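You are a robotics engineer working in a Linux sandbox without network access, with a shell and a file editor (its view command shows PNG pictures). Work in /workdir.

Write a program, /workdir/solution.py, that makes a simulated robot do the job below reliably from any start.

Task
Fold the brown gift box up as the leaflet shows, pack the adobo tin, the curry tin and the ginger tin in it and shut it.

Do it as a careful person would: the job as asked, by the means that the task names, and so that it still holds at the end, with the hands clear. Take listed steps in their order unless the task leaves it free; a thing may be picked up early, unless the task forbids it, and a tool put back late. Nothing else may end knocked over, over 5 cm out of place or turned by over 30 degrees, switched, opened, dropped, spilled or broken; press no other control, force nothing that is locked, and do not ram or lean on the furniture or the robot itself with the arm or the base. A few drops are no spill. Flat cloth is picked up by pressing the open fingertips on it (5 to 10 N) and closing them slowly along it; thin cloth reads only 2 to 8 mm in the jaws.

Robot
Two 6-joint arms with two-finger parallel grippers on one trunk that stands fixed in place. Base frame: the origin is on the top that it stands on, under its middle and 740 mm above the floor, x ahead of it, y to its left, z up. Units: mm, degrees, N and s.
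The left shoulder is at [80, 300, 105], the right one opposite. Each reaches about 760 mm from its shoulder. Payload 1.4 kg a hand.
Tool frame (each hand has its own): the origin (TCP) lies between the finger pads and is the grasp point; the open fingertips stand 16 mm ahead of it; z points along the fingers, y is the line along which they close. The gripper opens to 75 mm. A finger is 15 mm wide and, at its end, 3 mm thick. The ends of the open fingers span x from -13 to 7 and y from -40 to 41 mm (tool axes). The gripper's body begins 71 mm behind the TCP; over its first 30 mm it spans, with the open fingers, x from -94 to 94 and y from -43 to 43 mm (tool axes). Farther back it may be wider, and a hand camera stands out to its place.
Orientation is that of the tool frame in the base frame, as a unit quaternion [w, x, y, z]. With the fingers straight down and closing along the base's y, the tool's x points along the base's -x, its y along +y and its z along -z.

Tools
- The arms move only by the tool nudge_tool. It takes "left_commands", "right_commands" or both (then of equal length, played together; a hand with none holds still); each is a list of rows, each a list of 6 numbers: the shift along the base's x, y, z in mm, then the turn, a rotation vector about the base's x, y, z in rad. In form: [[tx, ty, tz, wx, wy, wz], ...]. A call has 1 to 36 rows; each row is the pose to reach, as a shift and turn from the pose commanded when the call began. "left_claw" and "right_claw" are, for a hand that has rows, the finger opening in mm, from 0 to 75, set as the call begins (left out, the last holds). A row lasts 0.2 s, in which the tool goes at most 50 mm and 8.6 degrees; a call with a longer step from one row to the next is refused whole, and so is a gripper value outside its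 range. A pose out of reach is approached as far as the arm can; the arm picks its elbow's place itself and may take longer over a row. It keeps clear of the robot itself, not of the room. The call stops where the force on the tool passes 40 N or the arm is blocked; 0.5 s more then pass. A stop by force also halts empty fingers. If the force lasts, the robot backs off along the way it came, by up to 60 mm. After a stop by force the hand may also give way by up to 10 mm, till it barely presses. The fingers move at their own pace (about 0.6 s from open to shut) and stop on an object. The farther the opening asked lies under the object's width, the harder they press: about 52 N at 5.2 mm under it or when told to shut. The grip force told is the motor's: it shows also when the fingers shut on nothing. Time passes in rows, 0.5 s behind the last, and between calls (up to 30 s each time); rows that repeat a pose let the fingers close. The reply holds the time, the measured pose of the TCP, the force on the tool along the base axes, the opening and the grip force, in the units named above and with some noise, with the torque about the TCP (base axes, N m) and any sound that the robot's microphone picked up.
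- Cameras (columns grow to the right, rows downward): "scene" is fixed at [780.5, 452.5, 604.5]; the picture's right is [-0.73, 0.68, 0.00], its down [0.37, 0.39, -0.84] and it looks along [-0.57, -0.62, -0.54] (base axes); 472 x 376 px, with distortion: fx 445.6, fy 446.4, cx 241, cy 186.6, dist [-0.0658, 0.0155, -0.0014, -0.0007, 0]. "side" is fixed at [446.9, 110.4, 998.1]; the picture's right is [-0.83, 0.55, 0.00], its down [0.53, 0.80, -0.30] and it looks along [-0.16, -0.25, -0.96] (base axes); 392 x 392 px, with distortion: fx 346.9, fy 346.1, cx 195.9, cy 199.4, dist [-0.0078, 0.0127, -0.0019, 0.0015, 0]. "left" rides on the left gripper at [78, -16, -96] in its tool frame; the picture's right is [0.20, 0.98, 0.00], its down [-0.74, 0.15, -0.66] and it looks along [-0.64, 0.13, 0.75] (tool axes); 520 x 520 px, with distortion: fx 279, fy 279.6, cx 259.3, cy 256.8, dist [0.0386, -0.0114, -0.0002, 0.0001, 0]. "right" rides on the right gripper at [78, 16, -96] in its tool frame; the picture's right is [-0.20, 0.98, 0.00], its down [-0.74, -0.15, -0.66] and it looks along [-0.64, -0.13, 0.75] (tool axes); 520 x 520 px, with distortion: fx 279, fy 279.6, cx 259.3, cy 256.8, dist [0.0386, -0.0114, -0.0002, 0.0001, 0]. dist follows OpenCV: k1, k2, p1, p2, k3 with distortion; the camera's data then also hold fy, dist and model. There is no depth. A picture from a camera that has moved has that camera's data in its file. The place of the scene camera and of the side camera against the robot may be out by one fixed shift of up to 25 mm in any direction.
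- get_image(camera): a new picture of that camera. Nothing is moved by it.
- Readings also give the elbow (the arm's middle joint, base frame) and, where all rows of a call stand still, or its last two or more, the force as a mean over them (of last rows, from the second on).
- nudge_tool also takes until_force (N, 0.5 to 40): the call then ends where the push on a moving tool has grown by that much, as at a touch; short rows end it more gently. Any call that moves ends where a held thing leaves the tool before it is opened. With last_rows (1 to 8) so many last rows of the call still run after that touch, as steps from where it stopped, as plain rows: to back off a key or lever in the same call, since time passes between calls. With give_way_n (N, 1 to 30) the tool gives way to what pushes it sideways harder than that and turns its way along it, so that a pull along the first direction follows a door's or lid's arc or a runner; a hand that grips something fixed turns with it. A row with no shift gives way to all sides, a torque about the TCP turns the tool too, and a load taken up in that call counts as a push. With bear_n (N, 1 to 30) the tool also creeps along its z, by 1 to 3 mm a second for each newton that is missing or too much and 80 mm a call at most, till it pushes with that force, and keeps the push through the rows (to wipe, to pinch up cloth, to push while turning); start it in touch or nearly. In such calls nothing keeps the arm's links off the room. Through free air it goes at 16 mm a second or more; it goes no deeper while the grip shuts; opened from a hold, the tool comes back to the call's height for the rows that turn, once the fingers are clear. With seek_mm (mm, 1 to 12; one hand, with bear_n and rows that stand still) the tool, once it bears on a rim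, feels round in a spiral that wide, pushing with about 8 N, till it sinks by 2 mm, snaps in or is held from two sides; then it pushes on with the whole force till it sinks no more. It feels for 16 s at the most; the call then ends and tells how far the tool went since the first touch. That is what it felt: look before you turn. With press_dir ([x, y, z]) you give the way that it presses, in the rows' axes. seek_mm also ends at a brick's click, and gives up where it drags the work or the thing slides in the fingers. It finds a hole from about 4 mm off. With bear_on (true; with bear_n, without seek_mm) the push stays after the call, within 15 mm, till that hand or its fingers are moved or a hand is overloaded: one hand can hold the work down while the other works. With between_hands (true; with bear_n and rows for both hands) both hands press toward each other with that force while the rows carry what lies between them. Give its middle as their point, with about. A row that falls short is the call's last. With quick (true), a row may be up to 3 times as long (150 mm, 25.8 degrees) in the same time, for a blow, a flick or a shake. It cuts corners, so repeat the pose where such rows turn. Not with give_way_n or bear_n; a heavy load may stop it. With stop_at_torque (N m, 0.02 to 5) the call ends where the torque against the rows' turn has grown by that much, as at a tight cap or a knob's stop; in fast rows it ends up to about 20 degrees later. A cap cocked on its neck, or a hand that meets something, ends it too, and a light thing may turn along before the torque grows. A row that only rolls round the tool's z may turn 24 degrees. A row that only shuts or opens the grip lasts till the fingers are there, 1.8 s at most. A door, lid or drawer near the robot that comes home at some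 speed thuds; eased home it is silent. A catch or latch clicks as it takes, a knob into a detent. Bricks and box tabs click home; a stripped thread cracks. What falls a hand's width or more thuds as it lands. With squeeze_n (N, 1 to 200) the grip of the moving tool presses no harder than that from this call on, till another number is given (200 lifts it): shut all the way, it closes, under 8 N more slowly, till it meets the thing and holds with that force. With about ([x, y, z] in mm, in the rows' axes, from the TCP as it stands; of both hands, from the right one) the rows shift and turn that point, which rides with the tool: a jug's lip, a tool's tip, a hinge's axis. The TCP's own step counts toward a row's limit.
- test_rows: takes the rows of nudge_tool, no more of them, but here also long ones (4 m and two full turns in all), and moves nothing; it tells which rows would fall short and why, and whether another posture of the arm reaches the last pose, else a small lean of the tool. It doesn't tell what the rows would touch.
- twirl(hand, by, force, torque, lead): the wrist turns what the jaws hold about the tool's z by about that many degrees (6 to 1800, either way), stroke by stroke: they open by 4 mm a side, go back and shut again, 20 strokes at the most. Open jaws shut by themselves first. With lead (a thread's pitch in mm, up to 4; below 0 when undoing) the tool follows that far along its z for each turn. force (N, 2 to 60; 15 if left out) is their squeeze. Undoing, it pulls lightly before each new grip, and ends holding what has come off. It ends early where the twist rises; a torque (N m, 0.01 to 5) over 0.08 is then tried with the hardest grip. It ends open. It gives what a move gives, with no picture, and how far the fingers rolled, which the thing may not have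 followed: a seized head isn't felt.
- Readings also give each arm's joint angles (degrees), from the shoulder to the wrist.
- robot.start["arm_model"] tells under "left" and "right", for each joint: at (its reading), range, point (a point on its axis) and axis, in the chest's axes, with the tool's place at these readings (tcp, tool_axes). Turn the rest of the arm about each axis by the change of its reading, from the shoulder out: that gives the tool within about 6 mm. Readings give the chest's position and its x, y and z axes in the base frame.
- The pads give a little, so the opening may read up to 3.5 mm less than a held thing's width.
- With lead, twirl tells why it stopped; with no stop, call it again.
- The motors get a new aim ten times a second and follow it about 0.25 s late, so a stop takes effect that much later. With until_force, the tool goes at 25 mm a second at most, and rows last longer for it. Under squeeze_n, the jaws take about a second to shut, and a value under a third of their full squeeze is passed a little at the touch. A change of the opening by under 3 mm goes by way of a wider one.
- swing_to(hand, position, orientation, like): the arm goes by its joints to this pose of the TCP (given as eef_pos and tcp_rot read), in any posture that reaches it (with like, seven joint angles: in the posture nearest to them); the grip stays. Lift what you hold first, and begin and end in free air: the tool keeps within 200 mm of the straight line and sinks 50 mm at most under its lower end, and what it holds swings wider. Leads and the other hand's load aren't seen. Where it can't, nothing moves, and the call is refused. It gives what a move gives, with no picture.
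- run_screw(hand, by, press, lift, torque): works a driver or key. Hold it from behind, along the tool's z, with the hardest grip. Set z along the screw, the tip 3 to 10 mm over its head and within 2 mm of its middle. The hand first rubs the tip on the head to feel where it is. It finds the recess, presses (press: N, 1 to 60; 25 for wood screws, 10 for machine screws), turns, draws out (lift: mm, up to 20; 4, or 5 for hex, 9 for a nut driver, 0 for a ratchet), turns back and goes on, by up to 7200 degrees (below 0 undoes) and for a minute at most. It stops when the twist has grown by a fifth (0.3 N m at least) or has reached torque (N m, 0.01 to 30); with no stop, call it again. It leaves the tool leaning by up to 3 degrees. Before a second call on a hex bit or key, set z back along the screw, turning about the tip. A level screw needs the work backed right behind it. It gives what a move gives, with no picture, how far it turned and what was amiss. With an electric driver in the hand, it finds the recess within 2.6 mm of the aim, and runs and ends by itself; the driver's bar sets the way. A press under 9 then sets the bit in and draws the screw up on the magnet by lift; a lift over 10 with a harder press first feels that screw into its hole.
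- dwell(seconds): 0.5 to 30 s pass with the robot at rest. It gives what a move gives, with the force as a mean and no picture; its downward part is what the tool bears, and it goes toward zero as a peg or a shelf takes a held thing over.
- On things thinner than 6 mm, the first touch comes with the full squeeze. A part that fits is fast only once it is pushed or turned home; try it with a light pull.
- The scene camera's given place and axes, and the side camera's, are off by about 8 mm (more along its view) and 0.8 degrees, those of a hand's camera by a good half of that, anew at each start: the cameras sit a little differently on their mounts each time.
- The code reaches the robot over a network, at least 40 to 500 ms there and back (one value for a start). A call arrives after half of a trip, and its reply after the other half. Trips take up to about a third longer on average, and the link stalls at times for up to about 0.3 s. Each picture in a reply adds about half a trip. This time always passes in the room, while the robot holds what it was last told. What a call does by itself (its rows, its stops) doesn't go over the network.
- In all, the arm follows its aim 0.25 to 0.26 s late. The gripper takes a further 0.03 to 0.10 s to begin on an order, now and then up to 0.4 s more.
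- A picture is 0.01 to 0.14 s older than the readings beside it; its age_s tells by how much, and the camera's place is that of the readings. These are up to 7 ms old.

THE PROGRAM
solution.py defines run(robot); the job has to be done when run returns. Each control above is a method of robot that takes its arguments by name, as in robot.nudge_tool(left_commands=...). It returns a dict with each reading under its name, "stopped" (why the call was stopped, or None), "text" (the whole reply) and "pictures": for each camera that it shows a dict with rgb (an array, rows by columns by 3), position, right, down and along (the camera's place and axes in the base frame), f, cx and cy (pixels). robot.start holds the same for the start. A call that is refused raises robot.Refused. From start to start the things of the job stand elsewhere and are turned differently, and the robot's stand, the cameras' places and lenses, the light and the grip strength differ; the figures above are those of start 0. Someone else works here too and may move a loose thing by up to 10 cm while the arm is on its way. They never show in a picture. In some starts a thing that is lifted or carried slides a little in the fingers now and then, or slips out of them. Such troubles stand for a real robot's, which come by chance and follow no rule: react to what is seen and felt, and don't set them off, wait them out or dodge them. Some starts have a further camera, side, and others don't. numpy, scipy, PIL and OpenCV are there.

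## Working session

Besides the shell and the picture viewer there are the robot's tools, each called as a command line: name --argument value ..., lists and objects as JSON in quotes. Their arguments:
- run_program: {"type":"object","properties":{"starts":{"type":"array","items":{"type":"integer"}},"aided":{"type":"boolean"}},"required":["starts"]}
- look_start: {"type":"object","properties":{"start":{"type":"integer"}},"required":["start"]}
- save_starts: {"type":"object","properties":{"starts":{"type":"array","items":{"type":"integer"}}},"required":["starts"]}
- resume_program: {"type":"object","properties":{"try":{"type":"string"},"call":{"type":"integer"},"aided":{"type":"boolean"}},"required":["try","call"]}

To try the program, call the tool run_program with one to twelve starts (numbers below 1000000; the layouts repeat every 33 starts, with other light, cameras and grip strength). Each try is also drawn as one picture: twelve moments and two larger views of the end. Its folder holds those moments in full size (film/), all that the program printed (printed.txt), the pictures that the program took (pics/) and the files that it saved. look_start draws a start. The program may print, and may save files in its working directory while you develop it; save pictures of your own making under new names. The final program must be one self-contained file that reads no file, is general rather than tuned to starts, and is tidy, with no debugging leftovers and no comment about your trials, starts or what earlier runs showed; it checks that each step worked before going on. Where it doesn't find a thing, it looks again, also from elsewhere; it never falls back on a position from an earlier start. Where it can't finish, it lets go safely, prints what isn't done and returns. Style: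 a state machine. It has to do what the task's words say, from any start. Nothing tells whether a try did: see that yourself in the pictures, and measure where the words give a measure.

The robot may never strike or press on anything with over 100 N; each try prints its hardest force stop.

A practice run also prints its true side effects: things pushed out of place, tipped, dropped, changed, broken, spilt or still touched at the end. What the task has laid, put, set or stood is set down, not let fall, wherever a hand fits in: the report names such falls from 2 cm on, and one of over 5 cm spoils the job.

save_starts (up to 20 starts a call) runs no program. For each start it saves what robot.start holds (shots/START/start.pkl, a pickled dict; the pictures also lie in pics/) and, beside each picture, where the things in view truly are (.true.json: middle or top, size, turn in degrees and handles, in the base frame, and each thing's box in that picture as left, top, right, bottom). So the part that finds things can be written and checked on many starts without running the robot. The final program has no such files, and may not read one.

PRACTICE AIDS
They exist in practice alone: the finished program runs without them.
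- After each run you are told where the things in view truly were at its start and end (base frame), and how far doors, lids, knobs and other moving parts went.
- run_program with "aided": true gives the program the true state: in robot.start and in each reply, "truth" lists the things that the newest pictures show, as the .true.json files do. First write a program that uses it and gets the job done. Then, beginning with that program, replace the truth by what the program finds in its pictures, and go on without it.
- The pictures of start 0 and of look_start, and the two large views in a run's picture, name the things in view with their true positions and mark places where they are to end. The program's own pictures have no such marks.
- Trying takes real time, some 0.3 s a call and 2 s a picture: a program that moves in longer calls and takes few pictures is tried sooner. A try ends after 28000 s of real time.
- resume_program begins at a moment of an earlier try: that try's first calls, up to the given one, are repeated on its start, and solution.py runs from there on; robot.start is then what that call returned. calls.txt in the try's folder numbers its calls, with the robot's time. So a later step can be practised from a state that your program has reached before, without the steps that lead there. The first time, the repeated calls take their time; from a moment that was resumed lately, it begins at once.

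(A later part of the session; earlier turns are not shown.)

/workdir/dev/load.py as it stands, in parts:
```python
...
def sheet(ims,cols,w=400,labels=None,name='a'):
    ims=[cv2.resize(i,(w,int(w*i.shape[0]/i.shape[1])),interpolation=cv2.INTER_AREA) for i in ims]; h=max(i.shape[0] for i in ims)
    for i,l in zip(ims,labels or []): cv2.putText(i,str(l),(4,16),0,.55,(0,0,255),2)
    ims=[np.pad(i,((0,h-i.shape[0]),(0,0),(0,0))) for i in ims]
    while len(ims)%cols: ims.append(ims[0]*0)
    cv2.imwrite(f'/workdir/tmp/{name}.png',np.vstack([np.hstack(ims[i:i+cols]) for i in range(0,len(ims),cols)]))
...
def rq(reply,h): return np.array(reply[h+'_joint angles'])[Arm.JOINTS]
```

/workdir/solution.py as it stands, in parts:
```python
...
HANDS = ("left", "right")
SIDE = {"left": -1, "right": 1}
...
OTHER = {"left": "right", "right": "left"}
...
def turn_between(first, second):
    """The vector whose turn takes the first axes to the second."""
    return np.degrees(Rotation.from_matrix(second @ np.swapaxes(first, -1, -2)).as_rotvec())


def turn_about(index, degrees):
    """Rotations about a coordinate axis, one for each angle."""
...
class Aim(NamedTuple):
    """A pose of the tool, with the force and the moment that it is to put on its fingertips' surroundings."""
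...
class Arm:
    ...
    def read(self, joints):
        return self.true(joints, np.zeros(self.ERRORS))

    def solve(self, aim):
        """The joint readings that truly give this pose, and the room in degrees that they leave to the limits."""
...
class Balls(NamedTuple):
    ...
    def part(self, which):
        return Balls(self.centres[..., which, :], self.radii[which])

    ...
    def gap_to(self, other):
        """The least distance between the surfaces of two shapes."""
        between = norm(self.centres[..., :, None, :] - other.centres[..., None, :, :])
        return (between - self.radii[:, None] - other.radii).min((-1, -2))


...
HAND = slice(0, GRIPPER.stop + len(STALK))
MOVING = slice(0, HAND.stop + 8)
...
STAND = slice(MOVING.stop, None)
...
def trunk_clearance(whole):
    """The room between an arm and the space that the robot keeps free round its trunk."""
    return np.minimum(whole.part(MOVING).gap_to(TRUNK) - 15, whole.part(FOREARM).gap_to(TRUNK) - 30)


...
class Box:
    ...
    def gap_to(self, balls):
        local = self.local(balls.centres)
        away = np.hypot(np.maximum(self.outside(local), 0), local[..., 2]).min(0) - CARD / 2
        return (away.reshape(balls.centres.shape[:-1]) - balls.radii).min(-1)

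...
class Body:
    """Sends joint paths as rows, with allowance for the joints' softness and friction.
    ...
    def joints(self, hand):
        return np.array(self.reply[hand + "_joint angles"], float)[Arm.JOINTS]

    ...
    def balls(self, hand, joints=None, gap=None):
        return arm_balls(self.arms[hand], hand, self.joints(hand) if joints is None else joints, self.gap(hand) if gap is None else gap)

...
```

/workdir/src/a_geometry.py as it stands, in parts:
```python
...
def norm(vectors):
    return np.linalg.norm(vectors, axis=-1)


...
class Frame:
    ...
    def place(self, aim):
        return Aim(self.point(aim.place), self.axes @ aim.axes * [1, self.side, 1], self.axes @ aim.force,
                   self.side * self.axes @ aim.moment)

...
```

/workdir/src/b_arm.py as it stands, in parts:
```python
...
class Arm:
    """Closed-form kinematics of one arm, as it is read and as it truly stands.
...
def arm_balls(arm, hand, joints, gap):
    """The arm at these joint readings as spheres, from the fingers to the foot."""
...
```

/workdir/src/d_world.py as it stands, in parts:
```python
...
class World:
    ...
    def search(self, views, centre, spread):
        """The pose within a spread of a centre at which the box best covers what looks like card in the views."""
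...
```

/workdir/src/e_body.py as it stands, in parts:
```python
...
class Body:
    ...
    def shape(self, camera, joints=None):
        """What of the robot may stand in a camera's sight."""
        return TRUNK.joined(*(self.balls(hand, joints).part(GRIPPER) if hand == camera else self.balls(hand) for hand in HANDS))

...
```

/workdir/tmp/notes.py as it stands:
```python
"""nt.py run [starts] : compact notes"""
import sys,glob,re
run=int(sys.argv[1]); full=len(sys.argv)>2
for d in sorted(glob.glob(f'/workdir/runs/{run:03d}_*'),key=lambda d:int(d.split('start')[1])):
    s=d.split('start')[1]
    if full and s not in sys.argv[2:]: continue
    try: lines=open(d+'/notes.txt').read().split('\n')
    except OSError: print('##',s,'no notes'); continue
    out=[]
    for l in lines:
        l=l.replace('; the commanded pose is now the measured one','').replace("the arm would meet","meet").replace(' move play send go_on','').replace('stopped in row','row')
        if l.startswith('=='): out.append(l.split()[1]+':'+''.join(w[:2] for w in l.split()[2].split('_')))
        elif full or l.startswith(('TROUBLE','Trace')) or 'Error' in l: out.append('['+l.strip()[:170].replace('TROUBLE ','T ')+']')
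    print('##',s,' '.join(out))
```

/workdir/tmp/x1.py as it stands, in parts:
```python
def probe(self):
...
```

```bash
cd /workdir; cat > dev/probe.py <<'E'


def run(robot):
    import pickle
    body = Body(robot); rnd = np.random.default_rng(int(abs(robot.start["left_eef_pos"][2]) * 10)); out = []
    def rooms(hand, q):
        w = body.balls(hand, q, 75)
        return np.stack([trunk_clearance(w), w.part(HAND).gap_to(w.part(STAND)) - 5, w.part(MOVING).gap_to(body.balls(OTHER[hand])) - 25], -1)
    for hand in HANDS:
        arm = body.arms[hand]; home = body.joints(hand); n = 6000
        tilt, heading, roll = rnd.uniform([0, 0, 0], [100, 360, 360], (n, 3)).T
        axes = turn_about(2, heading) @ turn_about(1, 180 - tilt) @ turn_about(2, roll)
        places = rnd.uniform([20, -420, 10], [420, 520, 260], (n, 3)) * [1, -SIDE[hand], 1]
        q, room = arm.solve(Aim(places, axes)); q = q[room > 4]; r = rooms(hand, q)
        for kind, count in ((0, 170), (1, 70), (2, 70)):
            for end in q[(r[:, kind] < -15) & (r.argmin(1) == kind)][:count]:
                line = np.linspace(home, end, 120); c = rooms(hand, line).min(1)
                a = max(1, int((c < 60).argmax())); b = int((c < -45).argmax()) or 119
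                path = np.vstack([np.linspace(home, line[a], 9)[1:], np.linspace(line[a], line[b], 29)[1:]])
                s, p = arm.read(home), arm.read(path)
                try: text = robot.test_rows(**{hand + "_commands": np.c_[p.place - s.place, np.radians(turn_between(s.axes, p.axes))].tolist()})["text"]
                except robot.Refused as e: text = "refused " + str(e)
                out.append((hand, path, text))
    pickle.dump({"out": out, "start": {k: v for k, v in robot.start.items() if k != "pictures"}}, open("probe.pkl", "wb")); print(len(out))
E
cat src/*.py dev/probe.py > solution.py
```

```text
(no output)
```

run_program --starts '[2,5]'

```text
start 2: the program ran to its end; ended at 58 s after 527 calls; force stops 0; side effects: none; picture: runs/092_start2/film.png
truly, at the start (base frame, mm): brown gift box middle [234.0, -229.0, 2.0], turned 122.0 degrees; adobo tin middle [109.0, 135.0, 17.0], turned -89.0 degrees; brown gift box inside top [231.0, -231.0, 3.0], turned 122.0 degrees; curry tin middle [196.0, 150.0, 17.0], turned -80.0 degrees; ginger tin middle [283.0, 165.0, 17.0], turned -71.0 degrees; brown gift box left front ear middle [383.0, -289.0, 2.0], turned to -0.0 degrees (shut 90.0, open 0.0); brown gift box left outer wall middle [306.0, -345.0, 2.0], turned to 0.0 degrees (shut 90.0, open 0.0); brown gift box left wall top middle [325.0, -375.0, 2.0], turned to 0.0 degrees (shut 90.0, open 0.0); brown gift box left inner wall middle [343.0, -405.0, 2.0], turned to 0.0 degrees (shut 90.0, open 0.0); brown gift box front wall middle [316.0, -179.0, 2.0], turned to 0.0 degrees (shut 90.0, open 0.0); brown gift box left back ear middle [221.0, -388.0, 2.0], turned to 0.0 degrees (shut 90.0, open 0.0); white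 tin board middle [196.0, 150.0, 4.0], turned -80.0 degrees; brown gift box back wall middle [152.0, -280.0, 2.0], turned to -0.0 degrees (shut 90.0, open 0.0); brown gift box right front ear middle [248.0, -69.0, 2.0], turned to -0.0 degrees (shut 90.0, open 0.0); brown gift box right outer wall middle [163.0, -113.0, 2.0], turned to 0.0 degrees (shut 90.0, open 0.0); brown gift box left lid wing middle [131.0, -429.0, 2.0], turned to 0.0 degrees (shut 90.0, open 0.0)
truly, at the end (base frame, mm): brown gift box middle [234.0, -229.0, 2.0], turned 122.0 degrees; adobo tin middle [109.0, 135.0, 17.0], turned -89.0 degrees; brown gift box inside top [231.0, -231.0, 3.0], turned 122.0 degrees; curry tin middle [196.0, 150.0, 17.0], turned -80.0 degrees; ginger tin middle [283.0, 165.0, 17.0], turned -71.0 degrees; brown gift box left front ear middle [383.0, -289.0, 2.0], turned to -0.0 degrees (shut 90.0, open 0.0); brown gift box left outer wall middle [306.0, -345.0, 2.0], turned to 0.0 degrees (shut 90.0, open 0.0); brown gift box left wall top middle [325.0, -375.0, 2.0], turned to 0.0 degrees (shut 90.0, open 0.0); brown gift box left inner wall middle [343.0, -405.0, 2.0], turned to 0.0 degrees (shut 90.0, open 0.0); brown gift box front wall middle [316.0, -179.0, 2.0], turned to 0.0 degrees (shut 90.0, open 0.0); brown gift box left back ear middle [221.0, -388.0, 2.0], turned to 0.0 degrees (shut 90.0, open 0.0); white tin board middle [196.0, 150.0, 4.0], turned -80.0 degrees; brown gift box back wall middle [152.0, -280.0, 2.0], turned to -0.0 degrees (shut 90.0, open 0.0); brown gift box right front ear middle [248.0, -69.0, 2.0], turned to -0.0 degrees (shut 90.0, open 0.0); brown gift box right outer wall middle [163.0, -113.0, 2.0], turned to 0.0 degrees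 (shut 90.0, open 0.0); brown gift box left lid wing middle [131.0, -429.0, 2.0], turned to 0.0 degrees (shut 90.0, open 0.0)
truly, parts that move: brown gift box left front ear turns from 90 (shut) to 0 (open) degrees: -0 at the start, -0 to -0 on the way, -0 at the end; brown gift box left outer wall turns from 90 (shut) to 0 (open) degrees: 0 at the start, 0 to 0 on the way, 0 at the end; brown gift box left wall top turns from 90 (shut) to 0 (open) degrees: 0 at the start, 0 to 0 on the way, 0 at the end; brown gift box left inner wall turns from 90 (shut) to 0 (open) degrees: 0 at the start, 0 to 0 on the way, 0 at the end; brown gift box front wall turns from 90 (shut) to 0 (open) degrees: 0 at the start, 0 to 0 on the way, 0 at the end; brown gift box left back ear turns from 90 (shut) to 0 (open) degrees: 0 at the start, 0 to 0 on the way, 0 at the end; brown gift box back wall turns from 90 (shut) to 0 (open) degrees: -0 at the start, -0 to -0 on the way, -0 at the end; brown gift box right front ear turns from 90 (shut) to 0 (open) degrees: -0 at the start, -0 to -0 on the way, -0 at the end
527

start 5: the program ran to its end; ended at 35 s after 549 calls; force stops 0; side effects: none; picture: runs/092_start5/film.png
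truly, at the start (base frame, mm): brown gift box middle [264.0, 146.0, 2.0], turned 64.0 degrees; adobo tin middle [369.0, 609.0, 17.0], turned 64.0 degrees; brown gift box inside top [261.0, 148.0, 3.0], turned 64.0 degrees; curry tin middle [285.0, 635.0, 17.0], turned 73.0 degrees; ginger tin middle [201.0, 661.0, 17.0], turned 82.0 degrees; brown gift box right inner wall middle [356.0, 332.0, 2.0], turned to 0.0 degrees (shut 90.0, open 0.0); brown gift box right wall top middle [340.0, 300.0, 2.0], turned to 0.0 degrees (shut 90.0, open 0.0); brown gift box right front ear middle [407.0, 220.0, 2.0], turned to -0.0 degrees (shut 90.0, open 0.0); brown gift box right outer wall middle [324.0, 268.0, 2.0], turned to 0.0 degrees (shut 90.0, open 0.0); brown gift box right back ear middle [236.0, 304.0, 2.0], turned to 0.0 degrees (shut 90.0, open 0.0); brown gift box front wall middle [351.0, 104.0, 2.0], turned to 0.0 degrees (shut 90.0, open 0.0); brown gift box back wall middle [178.0, 189.0, 2.0], turned to -0.0 degrees (shut 90.0, open 0.0); brown gift box right lid wing middle [143.0, 336.0, 2.0], turned to 0.0 degrees (shut 90.0, open 0.0); brown gift box left front ear middle [293.0, -11.0, 2.0], turned to -0.0 degrees (shut 90.0, open 0.0); brown gift box lid middle [93.0, 231.0, 2.0], turned to 0.0 degrees (shut 90.0, open 0.0); brown gift box left outer wall middle [204.0, 24.0, 2.0], turned to 0.0 degrees (shut 90.0, open 0.0)
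truly, at the end (base frame, mm): brown gift box middle [264.0, 146.0, 2.0], turned 64.0 degrees; adobo tin middle [369.0, 609.0, 17.0], turned 64.0 degrees; brown gift box inside top [261.0, 148.0, 3.0], turned 64.0 degrees; curry tin middle [285.0, 635.0, 17.0], turned 73.0 degrees; ginger tin middle [201.0, 661.0, 17.0], turned 82.0 degrees; brown gift box right inner wall middle [356.0, 332.0, 2.0], turned to 0.0 degrees (shut 90.0, open 0.0); brown gift box right wall top middle [340.0, 300.0, 2.0], turned to 0.0 degrees (shut 90.0, open 0.0); brown gift box right front ear middle [407.0, 220.0, 2.0], turned to -0.0 degrees (shut 90.0, open 0.0); brown gift box right outer wall middle [324.0, 268.0, 2.0], turned to 0.0 degrees (shut 90.0, open 0.0); brown gift box right back ear middle [236.0, 304.0, 2.0], turned to 0.0 degrees (shut 90.0, open 0.0); brown gift box front wall middle [351.0, 104.0, 2.0], turned to 0.0 degrees (shut 90.0, open 0.0); brown gift box back wall middle [178.0, 189.0, 2.0], turned to -0.0 degrees (shut 90.0, open 0.0); brown gift box right lid wing middle [143.0, 336.0, 2.0], turned to 0.0 degrees (shut 90.0, open 0.0); brown gift box left front ear middle [293.0, -11.0, 2.0], turned to -0.0 degrees (shut 90.0, open 0.0); brown gift box lid middle [93.0, 231.0, 2.0], turned to 0.0 degrees (shut 90.0, open 0.0); brown gift box left outer wall middle [204.0, 24.0, 2.0], turned to 0.0 degrees (shut 90.0, open 0.0)
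truly, parts that move: brown gift box right inner wall turns from 90 (shut) to 0 (open) degrees: 0 at the start, 0 to 0 on the way, 0 at the end; brown gift box right wall top turns from 90 (shut) to 0 (open) degrees: 0 at the start, 0 to 0 on the way, 0 at the end; brown gift box right front ear turns from 90 (shut) to 0 (open) degrees: -0 at the start, -0 to -0 on the way, -0 at the end; brown gift box right outer wall turns from 90 (shut) to 0 (open) degrees: 0 at the start, 0 to 0 on the way, 0 at the end; brown gift box right back ear turns from 90 (shut) to 0 (open) degrees: 0 at the start, 0 to 0 on the way, 0 at the end; brown gift box front wall turns from 90 (shut) to 0 (open) degrees: 0 at the start, 0 to 0 on the way, 0 at the end; brown gift box back wall turns from 90 (shut) to 0 (open) degrees: -0 at the start, -0 to -0 on the way, -0 at the end; brown gift box right lid wing turns from 90 (shut) to 0 (open) degrees: 0 at the start, 0 to 0 on the way, 0 at the end
549
```

```bash
cd /workdir; cat > tmp/ko3.py <<'E'
exec(open('dev/load.py').read())
import re,collections
D=[]
for s in (2,5):
    P=pickle.load(open(f'runs/092_start{s}/probe.pkl','rb')); S=P['start']
    arms={h:Arm(S['arm_model'][h],np.array(S['chest position'])) for h in HANDS}
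    for h,path,text in P['out']:
        m=re.search(r'\(row (\d+): ([^;]*);',text)
        D.append(dict(s=s,h=h,path=path,row=int(m[1]) if m else 99,why=m[2][:40] if m else text[:30],arms=arms,home={k:rq(S,k) for k in HANDS}))
print(collections.Counter(d['why'] for d in D))
print({h:arms[h].foot for h in HANDS},S['chest position'])
names=['fing']*18+['palm']*6+['rack']*2+['body']*3+['stalk']*3+['cam','wrist','motor','forearm','fa1','fa2','fa3','elbow','ua1','ua2','ua3','sh','foot']
if __name__=='__main__':
  for why in ("the arm would meet the robot's body","the arm would meet the other arm","the arm would meet itself"):
    rows=[]
    for d in D:
        if d['why']!=why or d['row']<10: continue
        q=d['path'][d['row']-2:d['row']].mean(0); w=arm_balls(d['arms'][d['h']],d['h'],q,75); o=arm_balls(d['arms'][OTHER[d['h']]],OTHER[d['h']],d['home'][OTHER[d['h']]],75)
        rad=norm(w.centres[:,:2])-w.radii; i=rad[:MOVING.stop].argmin()
        rows.append((names[i],rad[i],w.centres[i,2],trunk_clearance(w),w.part(HAND).gap_to(w.part(STAND))-5,w.part(MOVING).gap_to(o)-25))
    print(why,len(rows))
    if rows:
        A=np.array([r[1:] for r in rows]); print(' pct of trunk,stand,other',np.percentile(A[:,2:],[5,25,50,75,95],axis=0).T, 'min',np.percentile(A[:,2:].min(1),[0,5,25,50,75,95,100]))
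        if 'body' in why:
            for n in dict.fromkeys(names):
                B=np.array([r[1:] for r in rows if r[0]==n and r[3]<r[4]])
                if len(B): print('  ',n,len(B),'surface dist from axis',np.percentile(B[:,0],[0,25,50,75,100]),'z',np.percentile(B[:,1],[0,50,100]))
E
OMP_NUM_THREADS=1 python3 tmp/ko3.py
```

```text
Counter({"the arm would meet the robot's body": 443, 'every row is in reach': 392, 'the arm would meet the other arm': 209, 'joint 4 at its end (1 is at the shoulder': 21, 'joint 6 at its end (1 is at the shoulder': 7, 'the arm is stretched': 2, "the arm can't take that pose from this p": 2})
{'left': array([ 60.1, 300. ,   0. ]), 'right': array([  60.1, -300. ,    0. ])} [0.1, 0.0, 105.0]
the arm would meet the robot's body 443
 pct of trunk,stand,other [[-39.5 -16.9  63.3 167.5 256.6]
 [-14.7  -9.8   1.  127.4 249.6]
 [  5.1 149.2 306.9 423.8 528.3]] min [-47.  -39.7 -20.6 -11.2  -5.5  15.1  51.7]
   fing 39 surface dist from axis [-0.7  8.9 30.7 36.7 80.5] z [ 21.5 100.8 217.5]
   palm 10 surface dist from axis [-0.2 23.  29.  43.5 99.9] z [ 14.9 113.2 159.4]
   rack 2 surface dist from axis [17.  21.5 26.1 30.6 35.2] z [ 74.   95.6 117.3]
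   body 14 surface dist from axis [ 6.6 15.1 21.3 30.3 55.1] z [ 40.4 108.4 147.1]
   stalk 4 surface dist from axis [14.  14.7 17.7 23.4 32. ] z [140.3 166.9 225.9]
   cam 34 surface dist from axis [-9.   5.4 15.3 34.2 84.7] z [ 26.6 129.  247.1]
   wrist 7 surface dist from axis [13.3 23.4 31.2 35.3 43.3] z [ 25.5  79.6 167.3]
   motor 10 surface dist from axis [-3.7  1.5  5.4 27.  40.8] z [ -0.9 164.9 262.8]
   forearm 18 surface dist from axis [14.7 29.2 42.9 55.4 79.2] z [ 44.5 147.8 267. ]
   fa1 18 surface dist from axis [ 9.4 24.9 32.6 51.3 85.3] z [ 94.5 232.6 313.9]
   fa2 13 surface dist from axis [21.3 36.3 44.4 59.4 86.4] z [195.  260.2 303.2]
   fa3 6 surface dist from axis [ 45.1  51.1  65.6  75.1 104.1] z [208.  266.2 289.5]
   elbow 9 surface dist from axis [ 34.   81.   97.5 110.7 131.3] z [201.9 264.3 312.2]
the arm would meet the other arm 209
 pct of trunk,stand,other [[-26.8  11.3  29.6  51.1  74.7]
 [223.9 264.  283.7 304.1 326.5]
 [-37.4 -26.7 -21.8 -16.6  -5. ]] min [-46.  -38.6 -27.7 -23.  -17.6  -8.7  18.8]
the arm would meet itself 0
```

```bash
cd /workdir; cat > tmp/ko4.py <<'E'
__name__='x'
exec(open('tmp/ko3.py').read())
from scipy.spatial import cKDTree
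OK=[];BAD=[]
for d in D:
    if d['row']<10: continue
    q=d['path'][8:min(d['row']-1,36)]
    if len(q): OK.append(arm_balls(d['arms'][d['h']],d['h'],q,75).centres)
    if 'body' in d['why']: BAD.append((d,arm_balls(d['arms'][d['h']],d['h'],d['path'][d['row']-1],75)))
R=BAD[0][1].radii; OK=np.vstack(OK); print(OK.shape)
# novelty of each ball in failing configs: how far from any OK position of the same ball (mirror-merged)
M=lambda p,h:p*[1,-SIDE[h],1]
out=[]
for d,w in BAD:
    st=w.part(HAND).gap_to(w.part(STAND)); rad=norm(w.centres[:,:2])-w.radii; i=rad[:MOVING.stop].argmin()
    if st>40 and rad[i]>60: print(d['s'],d['h'],d['row'],names[i],round(rad[i]),w.centres[i].round(),d['path'][d['row']-1].round(),'st',round(st))
g=np.stack(np.meshgrid(np.arange(-150,200,5),np.arange(-200,200,5),indexing='ij'),-1)
ims=[]
for z in (20,60,100,150,200,250,300,350):
    G=np.concatenate([g,np.full(g.shape[:2]+(1,),z)],-1).reshape(-1,3); dist=np.full(len(G),999.)
    for i in range(MOVING.stop): dist=np.minimum(dist,cKDTree(OK[:,i]).query(G)[0]-R[i])
    im=np.clip(dist.reshape(g.shape[:2])*4+100,0,255).astype(np.uint8); im=cv2.cvtColor(cv2.resize(im,None,fx=4,fy=4,interpolation=0),cv2.COLOR_GRAY2BGR); im[...,2][im[...,0]>100]=255
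    cv2.circle(im,(160,120),24,(0,255,0),1); ims.append(im)
sheet(ims,4,320,labels=[20,60,100,150,200,250,300,350])
E
OMP_NUM_THREADS=1 python3 tmp/ko4.py
```

```text
Counter({"the arm would meet the robot's body": 443, 'every row is in reach': 392, 'the arm would meet the other arm': 209, 'joint 4 at its end (1 is at the shoulder': 21, 'joint 6 at its end (1 is at the shoulder': 7, 'the arm is stretched': 2, "the arm can't take that pose from this p": 2})
{'left': array([ 60.1, 300. ,   0. ]), 'right': array([  60.1, -300. ,    0. ])} [0.1, 0.0, 105.0]
(25067, 45, 3)
2 left 30 fa1 61 [ 99.   2. 241.] [ 83.  27. 108.   1.  97. -30.] st 250
2 left 27 fa3 61 [ 94.  31. 282.] [ 83.  46.  66.  61. 150.  98.] st 271
2 left 17 palm 100 [ 68. 100.  17.] [ 68.  33. 127.  67.  75. -58.] st 40
2 left 16 fing 109 [85. 93. 84.] [ 62.  14. 123.  75.  79. -40.] st 46
2 right 31 fa2 83 [118. -29. 260.] [ 78.  34. 100. -24. 118.  44.] st 280
2 right 10 ua1 358 [  65. -393.  289.] [-87.  22. 118.  82.  97.  43.] st 54
2 right 30 elbow 129 [152. -98. 275.] [ 66.  50.  77.   8.  20. -20.] st 315
2 right 31 elbow 96 [125. -78. 264.] [ 74.  53.  47.  69.  40. -26.] st 221
2 right 34 fa2 60 [ 98.   4. 225.] [ 83.  44.  94. -17. 109. -41.] st 289
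5 left 27 fa2 81 [114.  33. 203.] [ 78.  41. 114. -56. 130.  69.] st 252
5 left 14 cam 116 [ 65. 118. 143.] [ 56.  20. 124.  75.  85.  40.] st 45
5 left 30 fa3 103 [132.  49. 289.] [74. 43. 70. 47. 74. 25.] st 247
5 left 35 elbow 109 [130.  94. 280.] [71. 48. 73. 12. 47.  4.] st 311
5 left 31 fa3 76 [110.  29. 279.] [80. 47. 62. 73. 88. 71.] st 248
5 left 34 elbow 69 [ 96.  74. 266.] [ 81.  52.  96. -44. 103.  44.] st 289
5 left 34 elbow 99 [133.  71. 250.] [ 72.  57.  92. -57.  49. -44.] st 297
5 right 24 forearm 78 [119. -15.  84.] [ 78.  38. 130. -65.  90.  63.] st 212
5 right 17 fa1 84 [120. -19. 223.] [ 78.  27. 116. -10. 129.  80.] st 243
5 right 13 ua1 374 [  89. -404.  283.] [-75.  26. 120.  78.  91. -38.] st 54
5 right 15 fing 384 [ 148. -361.   52.] [-84.  41. 126.  83.  64.  45.] st 44
5 right 15 elbow 302 [  65. -348.  368.] [-84.   6. 124.  77.  93.  59.] st 44
5 right 19 fing 80 [ 50. -83.  42.] [ 73.  23. 122.  74.  85.  40.] st 59
5 right 28 fa2 129 [160. -48. 221.] [ 68.  38. 112. -45.  29. -55.] st 264
5 right 32 fa3 64 [100. -23. 224.] [ 82.  53.  90. -28. 140. 102.] st 304
5 right 35 elbow 85 [115. -73. 260.] [ 76.  54.  82. -39.  99.  45.] st 314
```

View /workdir/tmp/a.png

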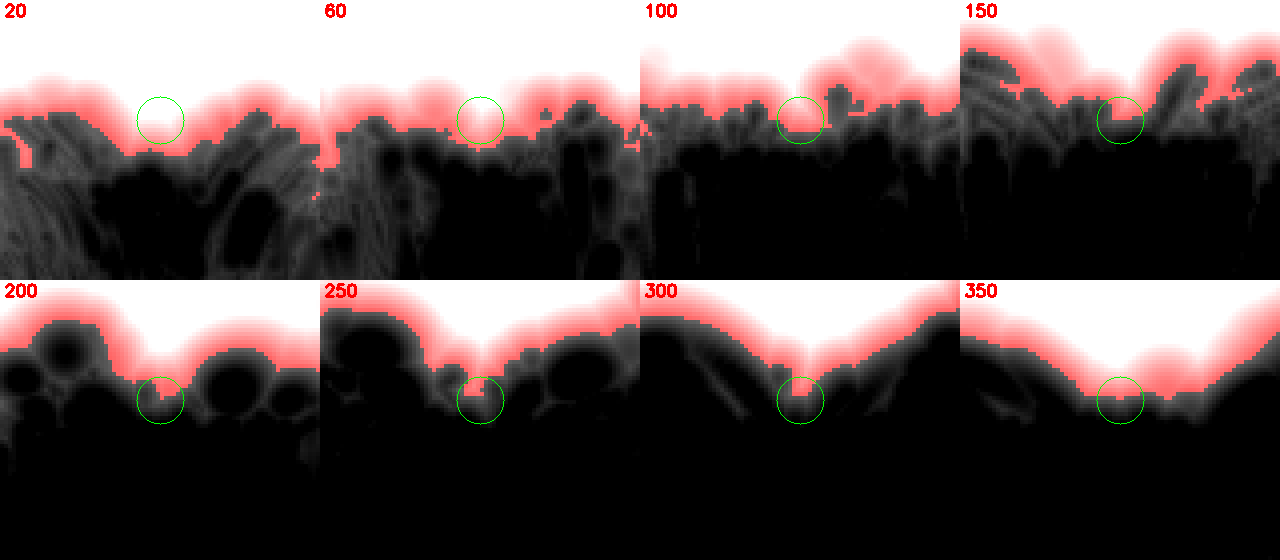

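```bash
cd /workdir; cat > tmp/ko5.py <<'E'
__name__='x'
exec(open('tmp/ko3.py').read())
X=[];Y=[];Q=[];ID=[]
for k,d in enumerate(D):
    if d['row']<10: continue
    n=min(d['row']-1,36); bad='body' in d['why']
    q=d['path'][8:n+bad]
    w=arm_balls(d['arms'][d['h']],d['h'],q,75); st=w.part(HAND).gap_to(w.part(STAND))
    for i in range(len(q)):
        y=bad and i==len(q)-1
        X.append(w.centres[i]*[1,-SIDE[d['h']],1]); Y.append(y); Q.append(np.r_[q[i],st[i],SIDE[d['h']]]); ID.append(k)
X,Y,Q,ID=map(np.array,(X,Y,Q,ID)); pickle.dump((X,Y,Q,ID),open('tmp/ko.pkl','wb'))
rad=norm(X[...,:2])
for n in dict.fromkeys(names):
    idx=[i for i,m in enumerate(names) if m==n]; r=rad[:,idx].min(1)
    first=[r[(ID==k)&~Y].min() for k in np.unique(ID) if ((ID==k)&~Y).any()]
    print(n,'OK min per ray',np.sort(first)[[0,1,2,4,8,16,32]].round())
import matplotlib; matplotlib.use('Agg'); import matplotlib.pyplot as P
f,a=P.subplots(2,3,figsize=(15,9)); far=Q[:,6]>25
for ax,i in zip(a.flat,(names.index('elbow'),names.index('fa2'),names.index('forearm'),names.index('wrist'),names.index('cam'),0)):
    ax.scatter(X[~Y,i,1],X[~Y,i,0],s=2,c='g'); ax.scatter(X[Y&far,i,1],X[Y&far,i,0],s=9,c='r'); ax.set_title(names[i]); ax.set_xlim(-200,300); ax.set_ylim(-100,300); ax.set_aspect(1); ax.grid()
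P.tight_layout(); P.savefig('tmp/a.png',dpi=80)
E
OMP_NUM_THREADS=1 python3 tmp/ko5.py | tail -n +3
```

```text
fing OK min per ray [ 8. 11. 11. 14. 15. 20. 27.]
palm OK min per ray [15. 15. 17. 19. 24. 32. 41.]
rack OK min per ray [17. 29. 29. 32. 35. 40. 48.]
body OK min per ray [26. 27. 29. 33. 36. 40. 46.]
stalk OK min per ray [ 8. 12. 13. 22. 26. 32. 44.]
cam OK min per ray [ 3. 11. 13. 16. 18. 23. 33.]
wrist OK min per ray [37. 37. 37. 38. 40. 47. 52.]
motor OK min per ray [28. 28. 30. 32. 35. 36. 41.]
forearm OK min per ray [50. 50. 50. 51. 52. 52. 53.]
fa1 OK min per ray [45. 45. 47. 47. 48. 49. 54.]
fa2 OK min per ray [45. 46. 46. 46. 47. 50. 54.]
fa3 OK min per ray [52. 52. 55. 64. 70. 80. 87.]
elbow OK min per ray [ 81.  85.  89. 100. 105. 113. 121.]
ua1 OK min per ray [139. 140. 142. 144. 146. 151. 156.]
ua2 OK min per ray [182. 185. 187. 190. 191. 194. 197.]
ua3 OK min per ray [233. 235. 235. 237. 238. 239. 241.]
sh OK min per ray [286. 286. 286. 286. 286. 286. 286.]
foot OK min per ray [306. 306. 306. 306. 306. 306. 306.]Traceback (most recent call last):
  File "/workdir/tmp/ko5.py", line 18, in <module>
    import matplotlib; matplotlib.use('Agg'); import matplotlib.pyplot as P
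    ^^^^^^^^^^^^^^^^^
ModuleNotFoundError: No module named 'matplotlib'
```

View /workdir/tmp/a.png

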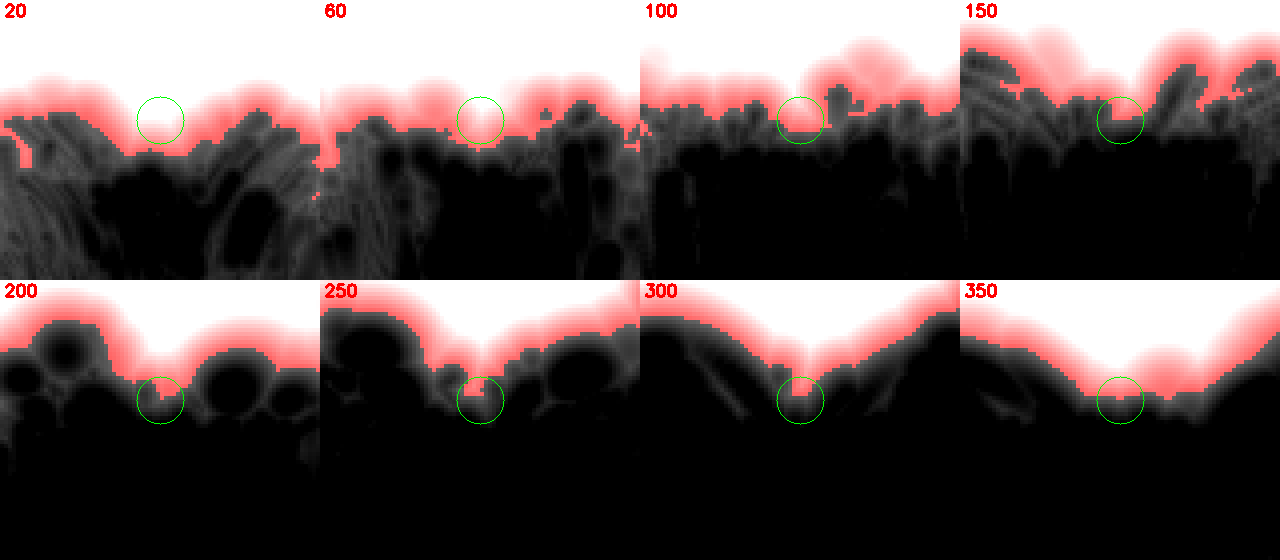

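```bash
cd /workdir; cat > tmp/ko6.py <<'E'
__name__='x'
exec(open('tmp/ko3.py').read())
T=[t for s in (2,5) for _,_,t in pickle.load(open(f'runs/092_start{s}/probe.pkl','rb'))['out']]
rows=[]
for d,t in zip(D,T):
    if 'body' not in d['why'] or d['row']<10: continue
    a=d['arms'][d['h']]; q=d['path'][d['row']-1]; w=arm_balls(a,d['h'],q,75); st=w.part(HAND).gap_to(w.part(STAND))
    if st<45: continue
    rad=norm(w.centres[:,:2]); p=a.read(d['path'][d['row']-2:d['row']]); k=lambda n:min(rad[i] for i,m in enumerate(names) if m.startswith(n))
    fa=min(k('fa'),k('forearm'))
    rows.append((min(fa-50,k('wrist')-37,k('motor')-28,k('body')-26,k('palm')-15,k('fing')-8),f"{d['h'][0]} fa{fa:.0f} wr{k('wrist'):.0f} el{k('elbow'):.0f} hand{min(k('fing'),k('palm'),k('body')):.0f} tcp{(p.place[1]*[1,-SIDE[d['h']],1]).round().astype(int)} q{q.round().astype(int)} step{norm(p.place[1]-p.place[0]):.0f} "+re.search(r'short by (\S+) mm and (\S+)',t).expand(r'\1/\2')+' '+t.split('(')[0][-28:]))
rows.sort(); print(len(rows),np.percentile([r[0] for r in rows],[0,10,25,50,75,90,100]))
for r in rows[::6]+rows[-12:]: print(round(r[0]),r[1])
E
OMP_NUM_THREADS=1 python3 tmp/ko6.py | tail -n +3
```

```text
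169 [ -4.7   8.3  16.2  32.1  50.8  81.8 408.1]
-5 r fa45 wr66 el191 hand42 tcp[104  13  75] q[ 93  22  95  74 117  26] step3 5.0/1.0 nd would fall short: row 36 
5 l fa226 wr162 el469 hand13 tcp[ 41  -1 149] q[ 87 -45 157  -3  67 -46] step5 8.0/2.0 ould fall short: row 35, 36 
8 r fa64 wr60 el281 hand17 tcp[ 53  11 143] q[ 90   1  98  69  80 -33] step4 5.0/2.0 l short: row 33, 34, 35, 36 
8 r fa205 wr160 el427 hand16 tcp[43 15 95] q[ 78 -34 154   7  73  37] step4 7.0/1.0 l short: row 33, 34, 35, 36 
9 l fa67 wr67 el302 hand17 tcp[ 54  88 121] q[ 92  -3 109  75  91   1] step3 4.0/1.0 nd would fall short: row 36 
11 r fa76 wr76 el254 hand71 tcp[209  87  89] q[ 94   7 140  33 160 -35] step3 4.0/2.0 ould fall short: row 35, 36 
13 r fa63 wr72 el219 hand49 tcp[ 97 -48  27] q[ 90  15 110  40  95 -33] step4 5.0/1.0 l short: row 33, 34, 35, 36 
16 l fa133 wr66 el299 hand38 tcp[ 78 -97  88] q[ 95  -3 155 -46  98 -42] step7 5.0/1.0 l short: row 33, 34, 35, 36 
18 l fa68 wr69 el126 hand66 tcp[126 161  -8] q[ 89  41 115  81  97 -71] step2 5.0/4.0 l short: row 33, 34, 35, 36 
20 l fa70 wr72 el226 hand31 tcp[124 -21  69] q[ 89  14 103  60  98 -61] step3 5.0/2.0 ould fall short: row 35, 36 
23 l fa73 wr136 el173 hand126 tcp[ 144 -178   30] q[ 88  27 102  15 123  44] step6 8.0/1.0  30, 31, 32, 33, 34, 35, 36 
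24 l fa111 wr82 el353 hand77 tcp[114 -14 184] q[ 92 -15 112  56 127  95] step5 6.0/1.0 ould fall short: row 35, 36 
27 l fa77 wr77 el246 hand42 tcp[102  55  31] q[ 87   9 117  55  98  -8] step3 6.0/2.0  30, 31, 32, 33, 34, 35, 36 
29 r fa79 wr214 el96 hand202 tcp[ 238 -277   53] q[ 86  56  92 -64 141 -27] step13 12.0/1.0  fall short: row 34, 35, 36 
32 l fa82 wr83 el126 hand74 tcp[138 173  -7] q[ 86  43 117  76 123  35] step1 3.0/2.0  30, 31, 32, 33, 34, 35, 36 
36 l fa86 wr99 el197 hand92 tcp[164  13  46] q[ 85  21 102  65 129  53] step4 4.0/1.0  30, 31, 32, 33, 34, 35, 36 
38 r fa88 wr84 el283 hand76 tcp[158 -35  79] q[ 85   1 120  32 125  44] step5 8.0/1.0  30, 31, 32, 33, 34, 35, 36 
41 l fa91 wr89 el241 hand71 tcp[75 13 75] q[ 85  10 104  73 101  95] step6 4.0/0.0  30, 31, 32, 33, 34, 35, 36 
43 l fa125 wr131 el237 hand51 tcp[91 -6 43] q[ 78  13 109  51  72 -21] step4 7.0/2.0  30, 31, 32, 33, 34, 35, 36 
46 r fa113 wr118 el225 hand54 tcp[92 18 31] q[ 80  15 109  56  90  21] step4 4.0/1.0  30, 31, 32, 33, 34, 35, 36 
48 r fa98 wr208 el131 hand196 tcp[ 213 -270   13] q[ 83  44  94 -17 109 -41] step11 11.0/1.0  fall short: row 34, 35, 36 
51 l fa176 wr186 el241 hand59 tcp[87 27 41] q[ 66  14 114  55  64  19] step4 3.0/0.0  30, 31, 32, 33, 34, 35, 36 
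57 r fa107 wr115 el220 hand110 tcp[140  18  59] q[ 81  16 102  68 115  59] step4 5.0/1.0  30, 31, 32, 33, 34, 35, 36 
60 l fa123 wr125 el200 hand68 tcp[115 120  28] q[ 78  23 112  75  88 -27] step3 5.0/2.0  30, 31, 32, 33, 34, 35, 36 
69 l fa119 wr184 el147 hand170 tcp[ 248 -245   51] q[ 78  41 114 -56 130  69] step11 10.0/2.0  30, 31, 32, 33, 34, 35, 36 
75 l fa125 wr133 el236 hand121 tcp[137 -37  31] q[ 78  13 112  41 102  47] step4 4.0/0.0  30, 31, 32, 33, 34, 35, 36 
95 r fa145 wr145 el257 hand107 tcp[105  23  34] q[ 73   8 117  55  92  72] step4 4.0/0.0  row 31, 32, 33, 34, 35, 36 
123 r fa173 wr199 el196 hand149 tcp[  97 -153   37] q[ 67  32 134 -59  45  58] step6 8.0/1.0  30, 31, 32, 33, 34, 35, 36 
408 r fa473 wr577 el422 hand416 tcp[ 75 436  42] q[-87  22 118  82  97  43] step6 7.0/3.0  30, 31, 32, 33, 34, 35, 36 
100 l fa150 wr271 el151 hand268 tcp[ 171 -335   38] q[ 72  57  92 -57  49 -44] step14 4.0/1.0  fall short: row 34, 35, 36 
104 l fa154 wr292 el161 hand261 tcp[ 136 -278   41] q[71 48 73 12 47  4] step12 11.0/2.0 ould fall short: row 35, 36 
109 r fa159 wr174 el231 hand137 tcp[  99 -132   39] q[ 70  16 133 -24  60  49] step6 7.0/1.0  30, 31, 32, 33, 34, 35, 36 
117 r fa167 wr240 el181 hand180 tcp[ 137 -242   58] q[ 68  38 112 -45  29 -55] step13 5.0/1.0  30, 31, 32, 33, 34, 35, 36 
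118 l fa196 wr197 el248 hand126 tcp[122 178  36] q[ 62  14 123  75  79 -40] step8 3.0/1.0  30, 31, 32, 33, 34, 35, 36 
123 r fa173 wr199 el196 hand149 tcp[  97 -153   37] q[ 67  32 134 -59  45  58] step6 8.0/1.0  30, 31, 32, 33, 34, 35, 36 
127 l fa190 wr201 el212 hand136 tcp[ 114 -114   30] q[ 63  28 144 -65  48  61] step6 4.0/1.0  30, 31, 32, 33, 34, 35, 36 
129 r fa192 wr175 el267 hand141 tcp[176 -65  30] q[ 66   6 159 -53  87  46] step4 6.0/1.0  row 31, 32, 33, 34, 35, 36 
131 r fa181 wr314 el181 hand232 tcp[ 140 -242   43] q[ 66  50  77   8  20 -20] step11 5.0/1.0  30, 31, 32, 33, 34, 35, 36 
139 l fa219 wr222 el242 hand147 tcp[ 95 172  28] q[ 56  20 124  75  85  40] step4 7.0/1.0  30, 31, 32, 33, 34, 35, 36 
405 r fa489 wr578 el443 hand413 tcp[ 66 436  23] q[-75  26 120  78  91 -38] step8 6.0/1.0  30, 31, 32, 33, 34, 35, 36 
408 r fa473 wr577 el422 hand416 tcp[ 75 436  42] q[-87  22 118  82  97  43] step6 7.0/3.0  30, 31, 32, 33, 34, 35, 36 
```

```bash
cd /workdir; cat > tmp/ko7.py <<'E'
__name__='x'
exec(open('tmp/ko3.py').read())
X,Y,Q,ID=pickle.load(open('tmp/ko.pkl','rb')); R=arm_balls(D[0]['arms']['left'],'left',D[0]['path'][0],75).radii
from scipy.spatial import cKDTree
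use=[i for i,n in enumerate(names) if n not in('cam','stalk') and i<MOVING.stop]
g=np.stack(np.meshgrid(np.arange(-100,220,4),np.arange(-420,500,4),indexing='ij'),-1); ims=[]
trees={i:cKDTree(X[~Y,i]) for i in use}
for z in (0,20,45,80,130):
    G=np.concatenate([g,np.full(g.shape[:2]+(1,),z)],-1).reshape(-1,3); dist=np.min([trees[i].query(G)[0]-R[i] for i in use],0)
    im=np.clip(dist.reshape(g.shape[:2])*4+100,0,255).astype(np.uint8); im=cv2.cvtColor(cv2.resize(im,None,fx=3,fy=3,interpolation=0),cv2.COLOR_GRAY2BGR); im[...,2][im[...,0]>100]=255
    px=lambda x,y:(int((y+420)*.75),int((x+100)*.75))
    for c in ((0,0),(60,300),(60,-300)): cv2.circle(im,px(*c),22,(0,200,0),1)
    for x in X[Y]:
        nov=np.array([trees[i].query(x[i])[0] for i in use]); low=np.array([x[i,0]-R[i] for i in use]); i=use[low.argmin()]
        if abs(x[i,2]-z)<18: cv2.circle(im,px(x[i,0]-R[i],x[i,1]),2,(255,120,0),-1)
    ims.append(im)
sheet(ims,2,690,labels=[0,20,45,80,130])
E
OMP_NUM_THREADS=1 python3 tmp/ko7.py | tail -n +3
```

```text
(no output)
```

View /workdir/tmp/a.png

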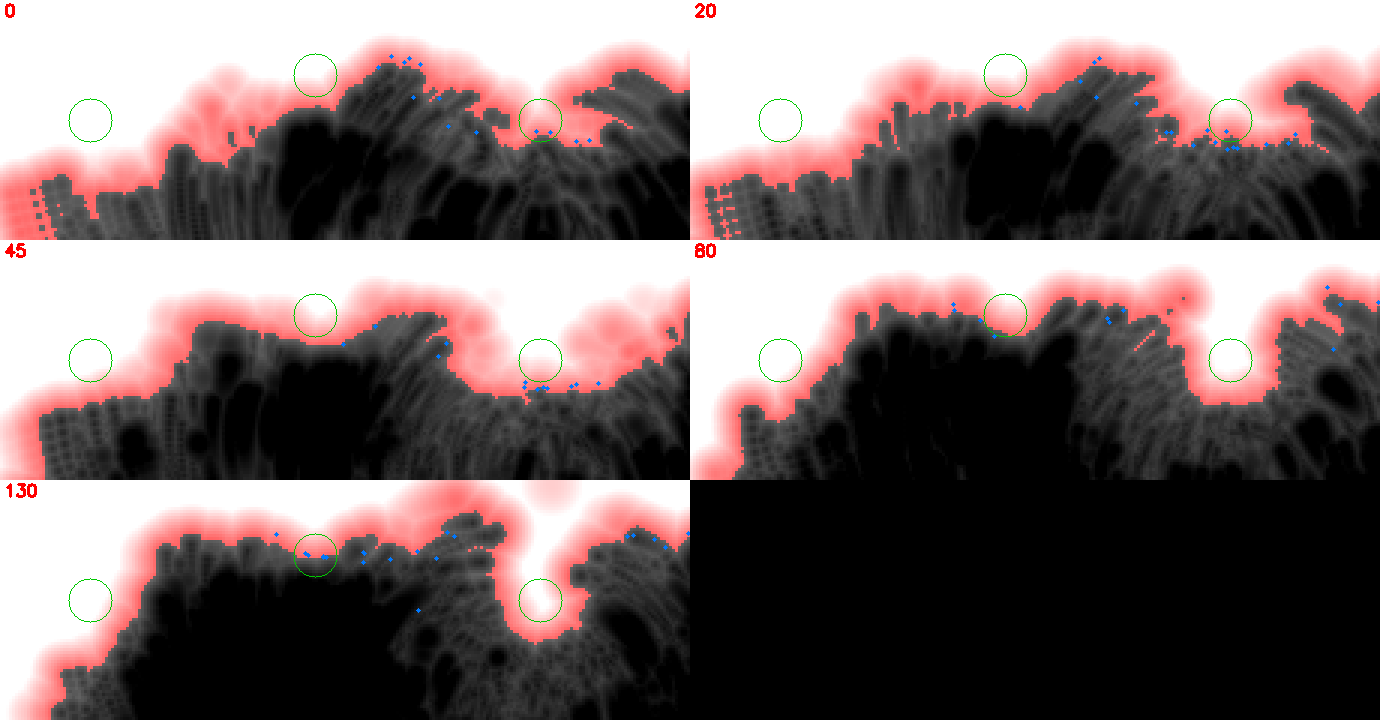

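View /workdir/start0/pics/000_scene.png

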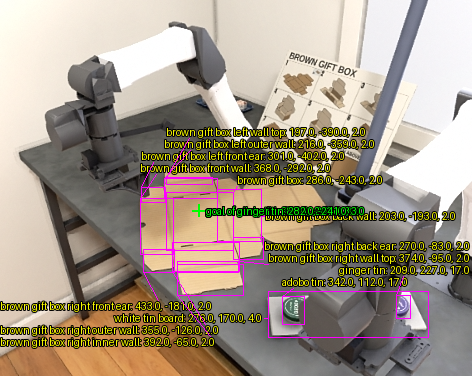

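```bash
cd /workdir; cat > tmp/ko8.py <<'E'
__name__='x'
exec(open('tmp/ko3.py').read())
X,Y,Q,ID=pickle.load(open('tmp/ko.pkl','rb')); R=arm_balls(D[0]['arms']['left'],'left',D[0]['path'][0],75).radii
def seg(P,a,b):
    a,b=np.array(a,float),np.array(b,float); t=np.clip((P-a)@(b-a)/max((b-a)@(b-a),1e-6),0,1); return norm(P-a-t[...,None]*(b-a))
groups={'fing':[i for i,n in enumerate(names) if n=='fing'],'palm':[i for i,n in enumerate(names) if n in('palm','rack')],'body':[i for i,n in enumerate(names) if n=='body'],
 'cam':[i for i,n in enumerate(names) if n in('cam','stalk')],'wrist':[names.index('wrist'),names.index('motor')],'fore':[names.index(n) for n in('forearm','fa1','fa2','fa3')],'elbow':[names.index('elbow')]}
obs={'pole':((0,0,0),(0,0,900)),'pfoot':((0,0,10),(0,0,10)),'own':((60,300,0),(60,300,70)),'oplate':((60,220,10),(60,380,10)),'other':((60,-300,0),(60,-300,70)),'xplate':((60,-220,10),(60,-380,10))}
F={(g,o):(seg(X[:,idx],*obs[o])-R[idx]).min(1) for g,idx in groups.items() for o in obs}
keys=list(F); A=np.array([F[k] for k in keys]).T
left=Y.copy(); okray=lambda m:len(np.unique(ID[m&~Y]))
for it in range(14):
    best=None
    for j,k in enumerate(keys):
        for th in np.arange(0,140,3):
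            m=A[:,j]<th; gain=(m&left).sum()-0.25*(A[~Y,j]<th-12).sum()/6
            if best is None or gain>best[0]: best=(gain,j,th)
    _,j,th=best; m=A[:,j]<th; print(keys[j],th,'explains',(m&left).sum(),'OK rays inside by 12+',okray(A[:,j]<th-12),'left',(left&~m).sum()); left&=~m
for i in np.flatnonzero(left)[:25]: print(Q[i].round().astype(int),'tip',X[i,[0,9]].mean(0).round().astype(int),'cam',X[i,names.index('cam')].round().astype(int),'wr',X[i,names.index('wrist')].round().astype(int),'mo',X[i,names.index('motor')].round().astype(int))
E
OMP_NUM_THREADS=1 python3 tmp/ko8.py | tail -n +3
```

```text
('palm', 'own') 138 explains 233 OK rays inside by 12+ 181 left 210
('fing', 'pfoot') 93 explains 76 OK rays inside by 12+ 74 left 134
('fing', 'xplate') 72 explains 26 OK rays inside by 12+ 17 left 108
('cam', 'own') 96 explains 28 OK rays inside by 12+ 38 left 80
('wrist', 'pfoot') 84 explains 19 OK rays inside by 12+ 29 left 61
('cam', 'pole') 18 explains 15 OK rays inside by 12+ 22 left 46
('cam', 'pfoot') 87 explains 11 OK rays inside by 12+ 18 left 35
('cam', 'xplate') 60 explains 9 OK rays inside by 12+ 4 left 26
('fing', 'pole') 12 explains 7 OK rays inside by 12+ 12 left 19
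('fing', 'oplate') 57 explains 12 OK rays inside by 12+ 48 left 7
('wrist', 'xplate') 63 explains 3 OK rays inside by 12+ 2 left 4
('palm', 'pole') 0 explains 1 OK rays inside by 12+ 0 left 3
('fore', 'pole') 15 explains 1 OK rays inside by 12+ 0 left 2
('fing', 'pole') 0 explains 0 OK rays inside by 12+ 0 left 2
[ 71 -14 131  16  34 -84 190  -1] tip [ 56 -71 158] cam [182 -14 138] wr [143  59 253] mo [155  23 293]
[-29   8 132  78  38 -34  -9   1] tip [217 243  81] cam [134 322 163] wr [249 405 159] mo [287 426 125]
```

```bash
cd /workdir; cat > tmp/ko9.py <<'E'
__name__='x'
exec(open('tmp/ko3.py').read())
from scipy.optimize import least_squares
X,Y,Q,ID=pickle.load(open('tmp/ko.pkl','rb')); R=arm_balls(D[0]['arms']['left'],'left',D[0]['path'][0],75).radii
keep=Y|(np.arange(len(Y))%5==0); X,Y,Q=X[keep],Y[keep],Q[keep]
G=['fing','palm','rack','body','stalk','cam','wrist','motor','forearm','fa']; gi=np.array([G.index('fa' if n.startswith('fa') or n=='elbow' else n) for n in names[:MOVING.stop]]); P=X[:,:MOVING.stop]
def box(P,c,h): 
    d=abs(P-c)-h; return norm(np.maximum(d,0))+np.minimum(d.max(-1),0)
def parts(p):
    r=R[:MOVING.stop]+p[:10][gi]; a=abs(P*[0,1,0])+P*[1,0,1]
    pole=norm(P[...,:2])-p[10]; foot=norm(P-[0,0,p[12]])-p[11]
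    plate=norm(np.stack([P[...,0]-p[13],np.maximum(abs(a[...,1]-300)-p[14],0),P[...,2]-p[15]],-1))-p[16]
    col=norm(np.stack([P[...,0]-60,P[...,1]-300,np.maximum(P[...,2]-p[17],0)],-1))-p[18]
    return np.stack([pole,foot,plate,col],-1)-r[:,None]
p0=np.r_[np.zeros(10),25,70,10,60,70,10,60,90,55]
def res(p):
    c=parts(p).min((1,2)); return np.r_[c[Y]+2,np.minimum(c[~Y],0)*.6,(p-p0)*.05]
p=least_squares(res,p0,loss='soft_l1',f_scale=5,max_nfev=30).x
print(dict(zip(G,p[:10].round())),p[10:].round()); C=parts(p); c=C.min((1,2))
for o,n in enumerate(['pole','foot','plate','col']):
    m=C.min(1).argmin(1)==o; print(n,(m&Y).sum(),np.percentile(c[m&Y],[0,5,25,50,75,95,100]),'OK',np.percentile(c[m&~Y],[0,1,5]))
E
OMP_NUM_THREADS=1 python3 tmp/ko9.py | tail -n +3
```

```text
Traceback (most recent call last):
  File "/workdir/tmp/ko9.py", line 6, in <module>
    G=['fing','palm','rack','body','stalk','cam','wrist','motor','forearm','fa']; gi=np.array([G.index('fa' if n.startswith('fa') or n=='elbow' else n) for n in names[:MOVING.stop]]); P=X[:,:MOVING.stop]
                                                                                               ~~~~~~~^^^^^^^^^^^^^^^^^^^^^^^^^^^^^^^^^^^^^^^^^^^^^^^^^
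ValueError: 'ua1' is not in list
```

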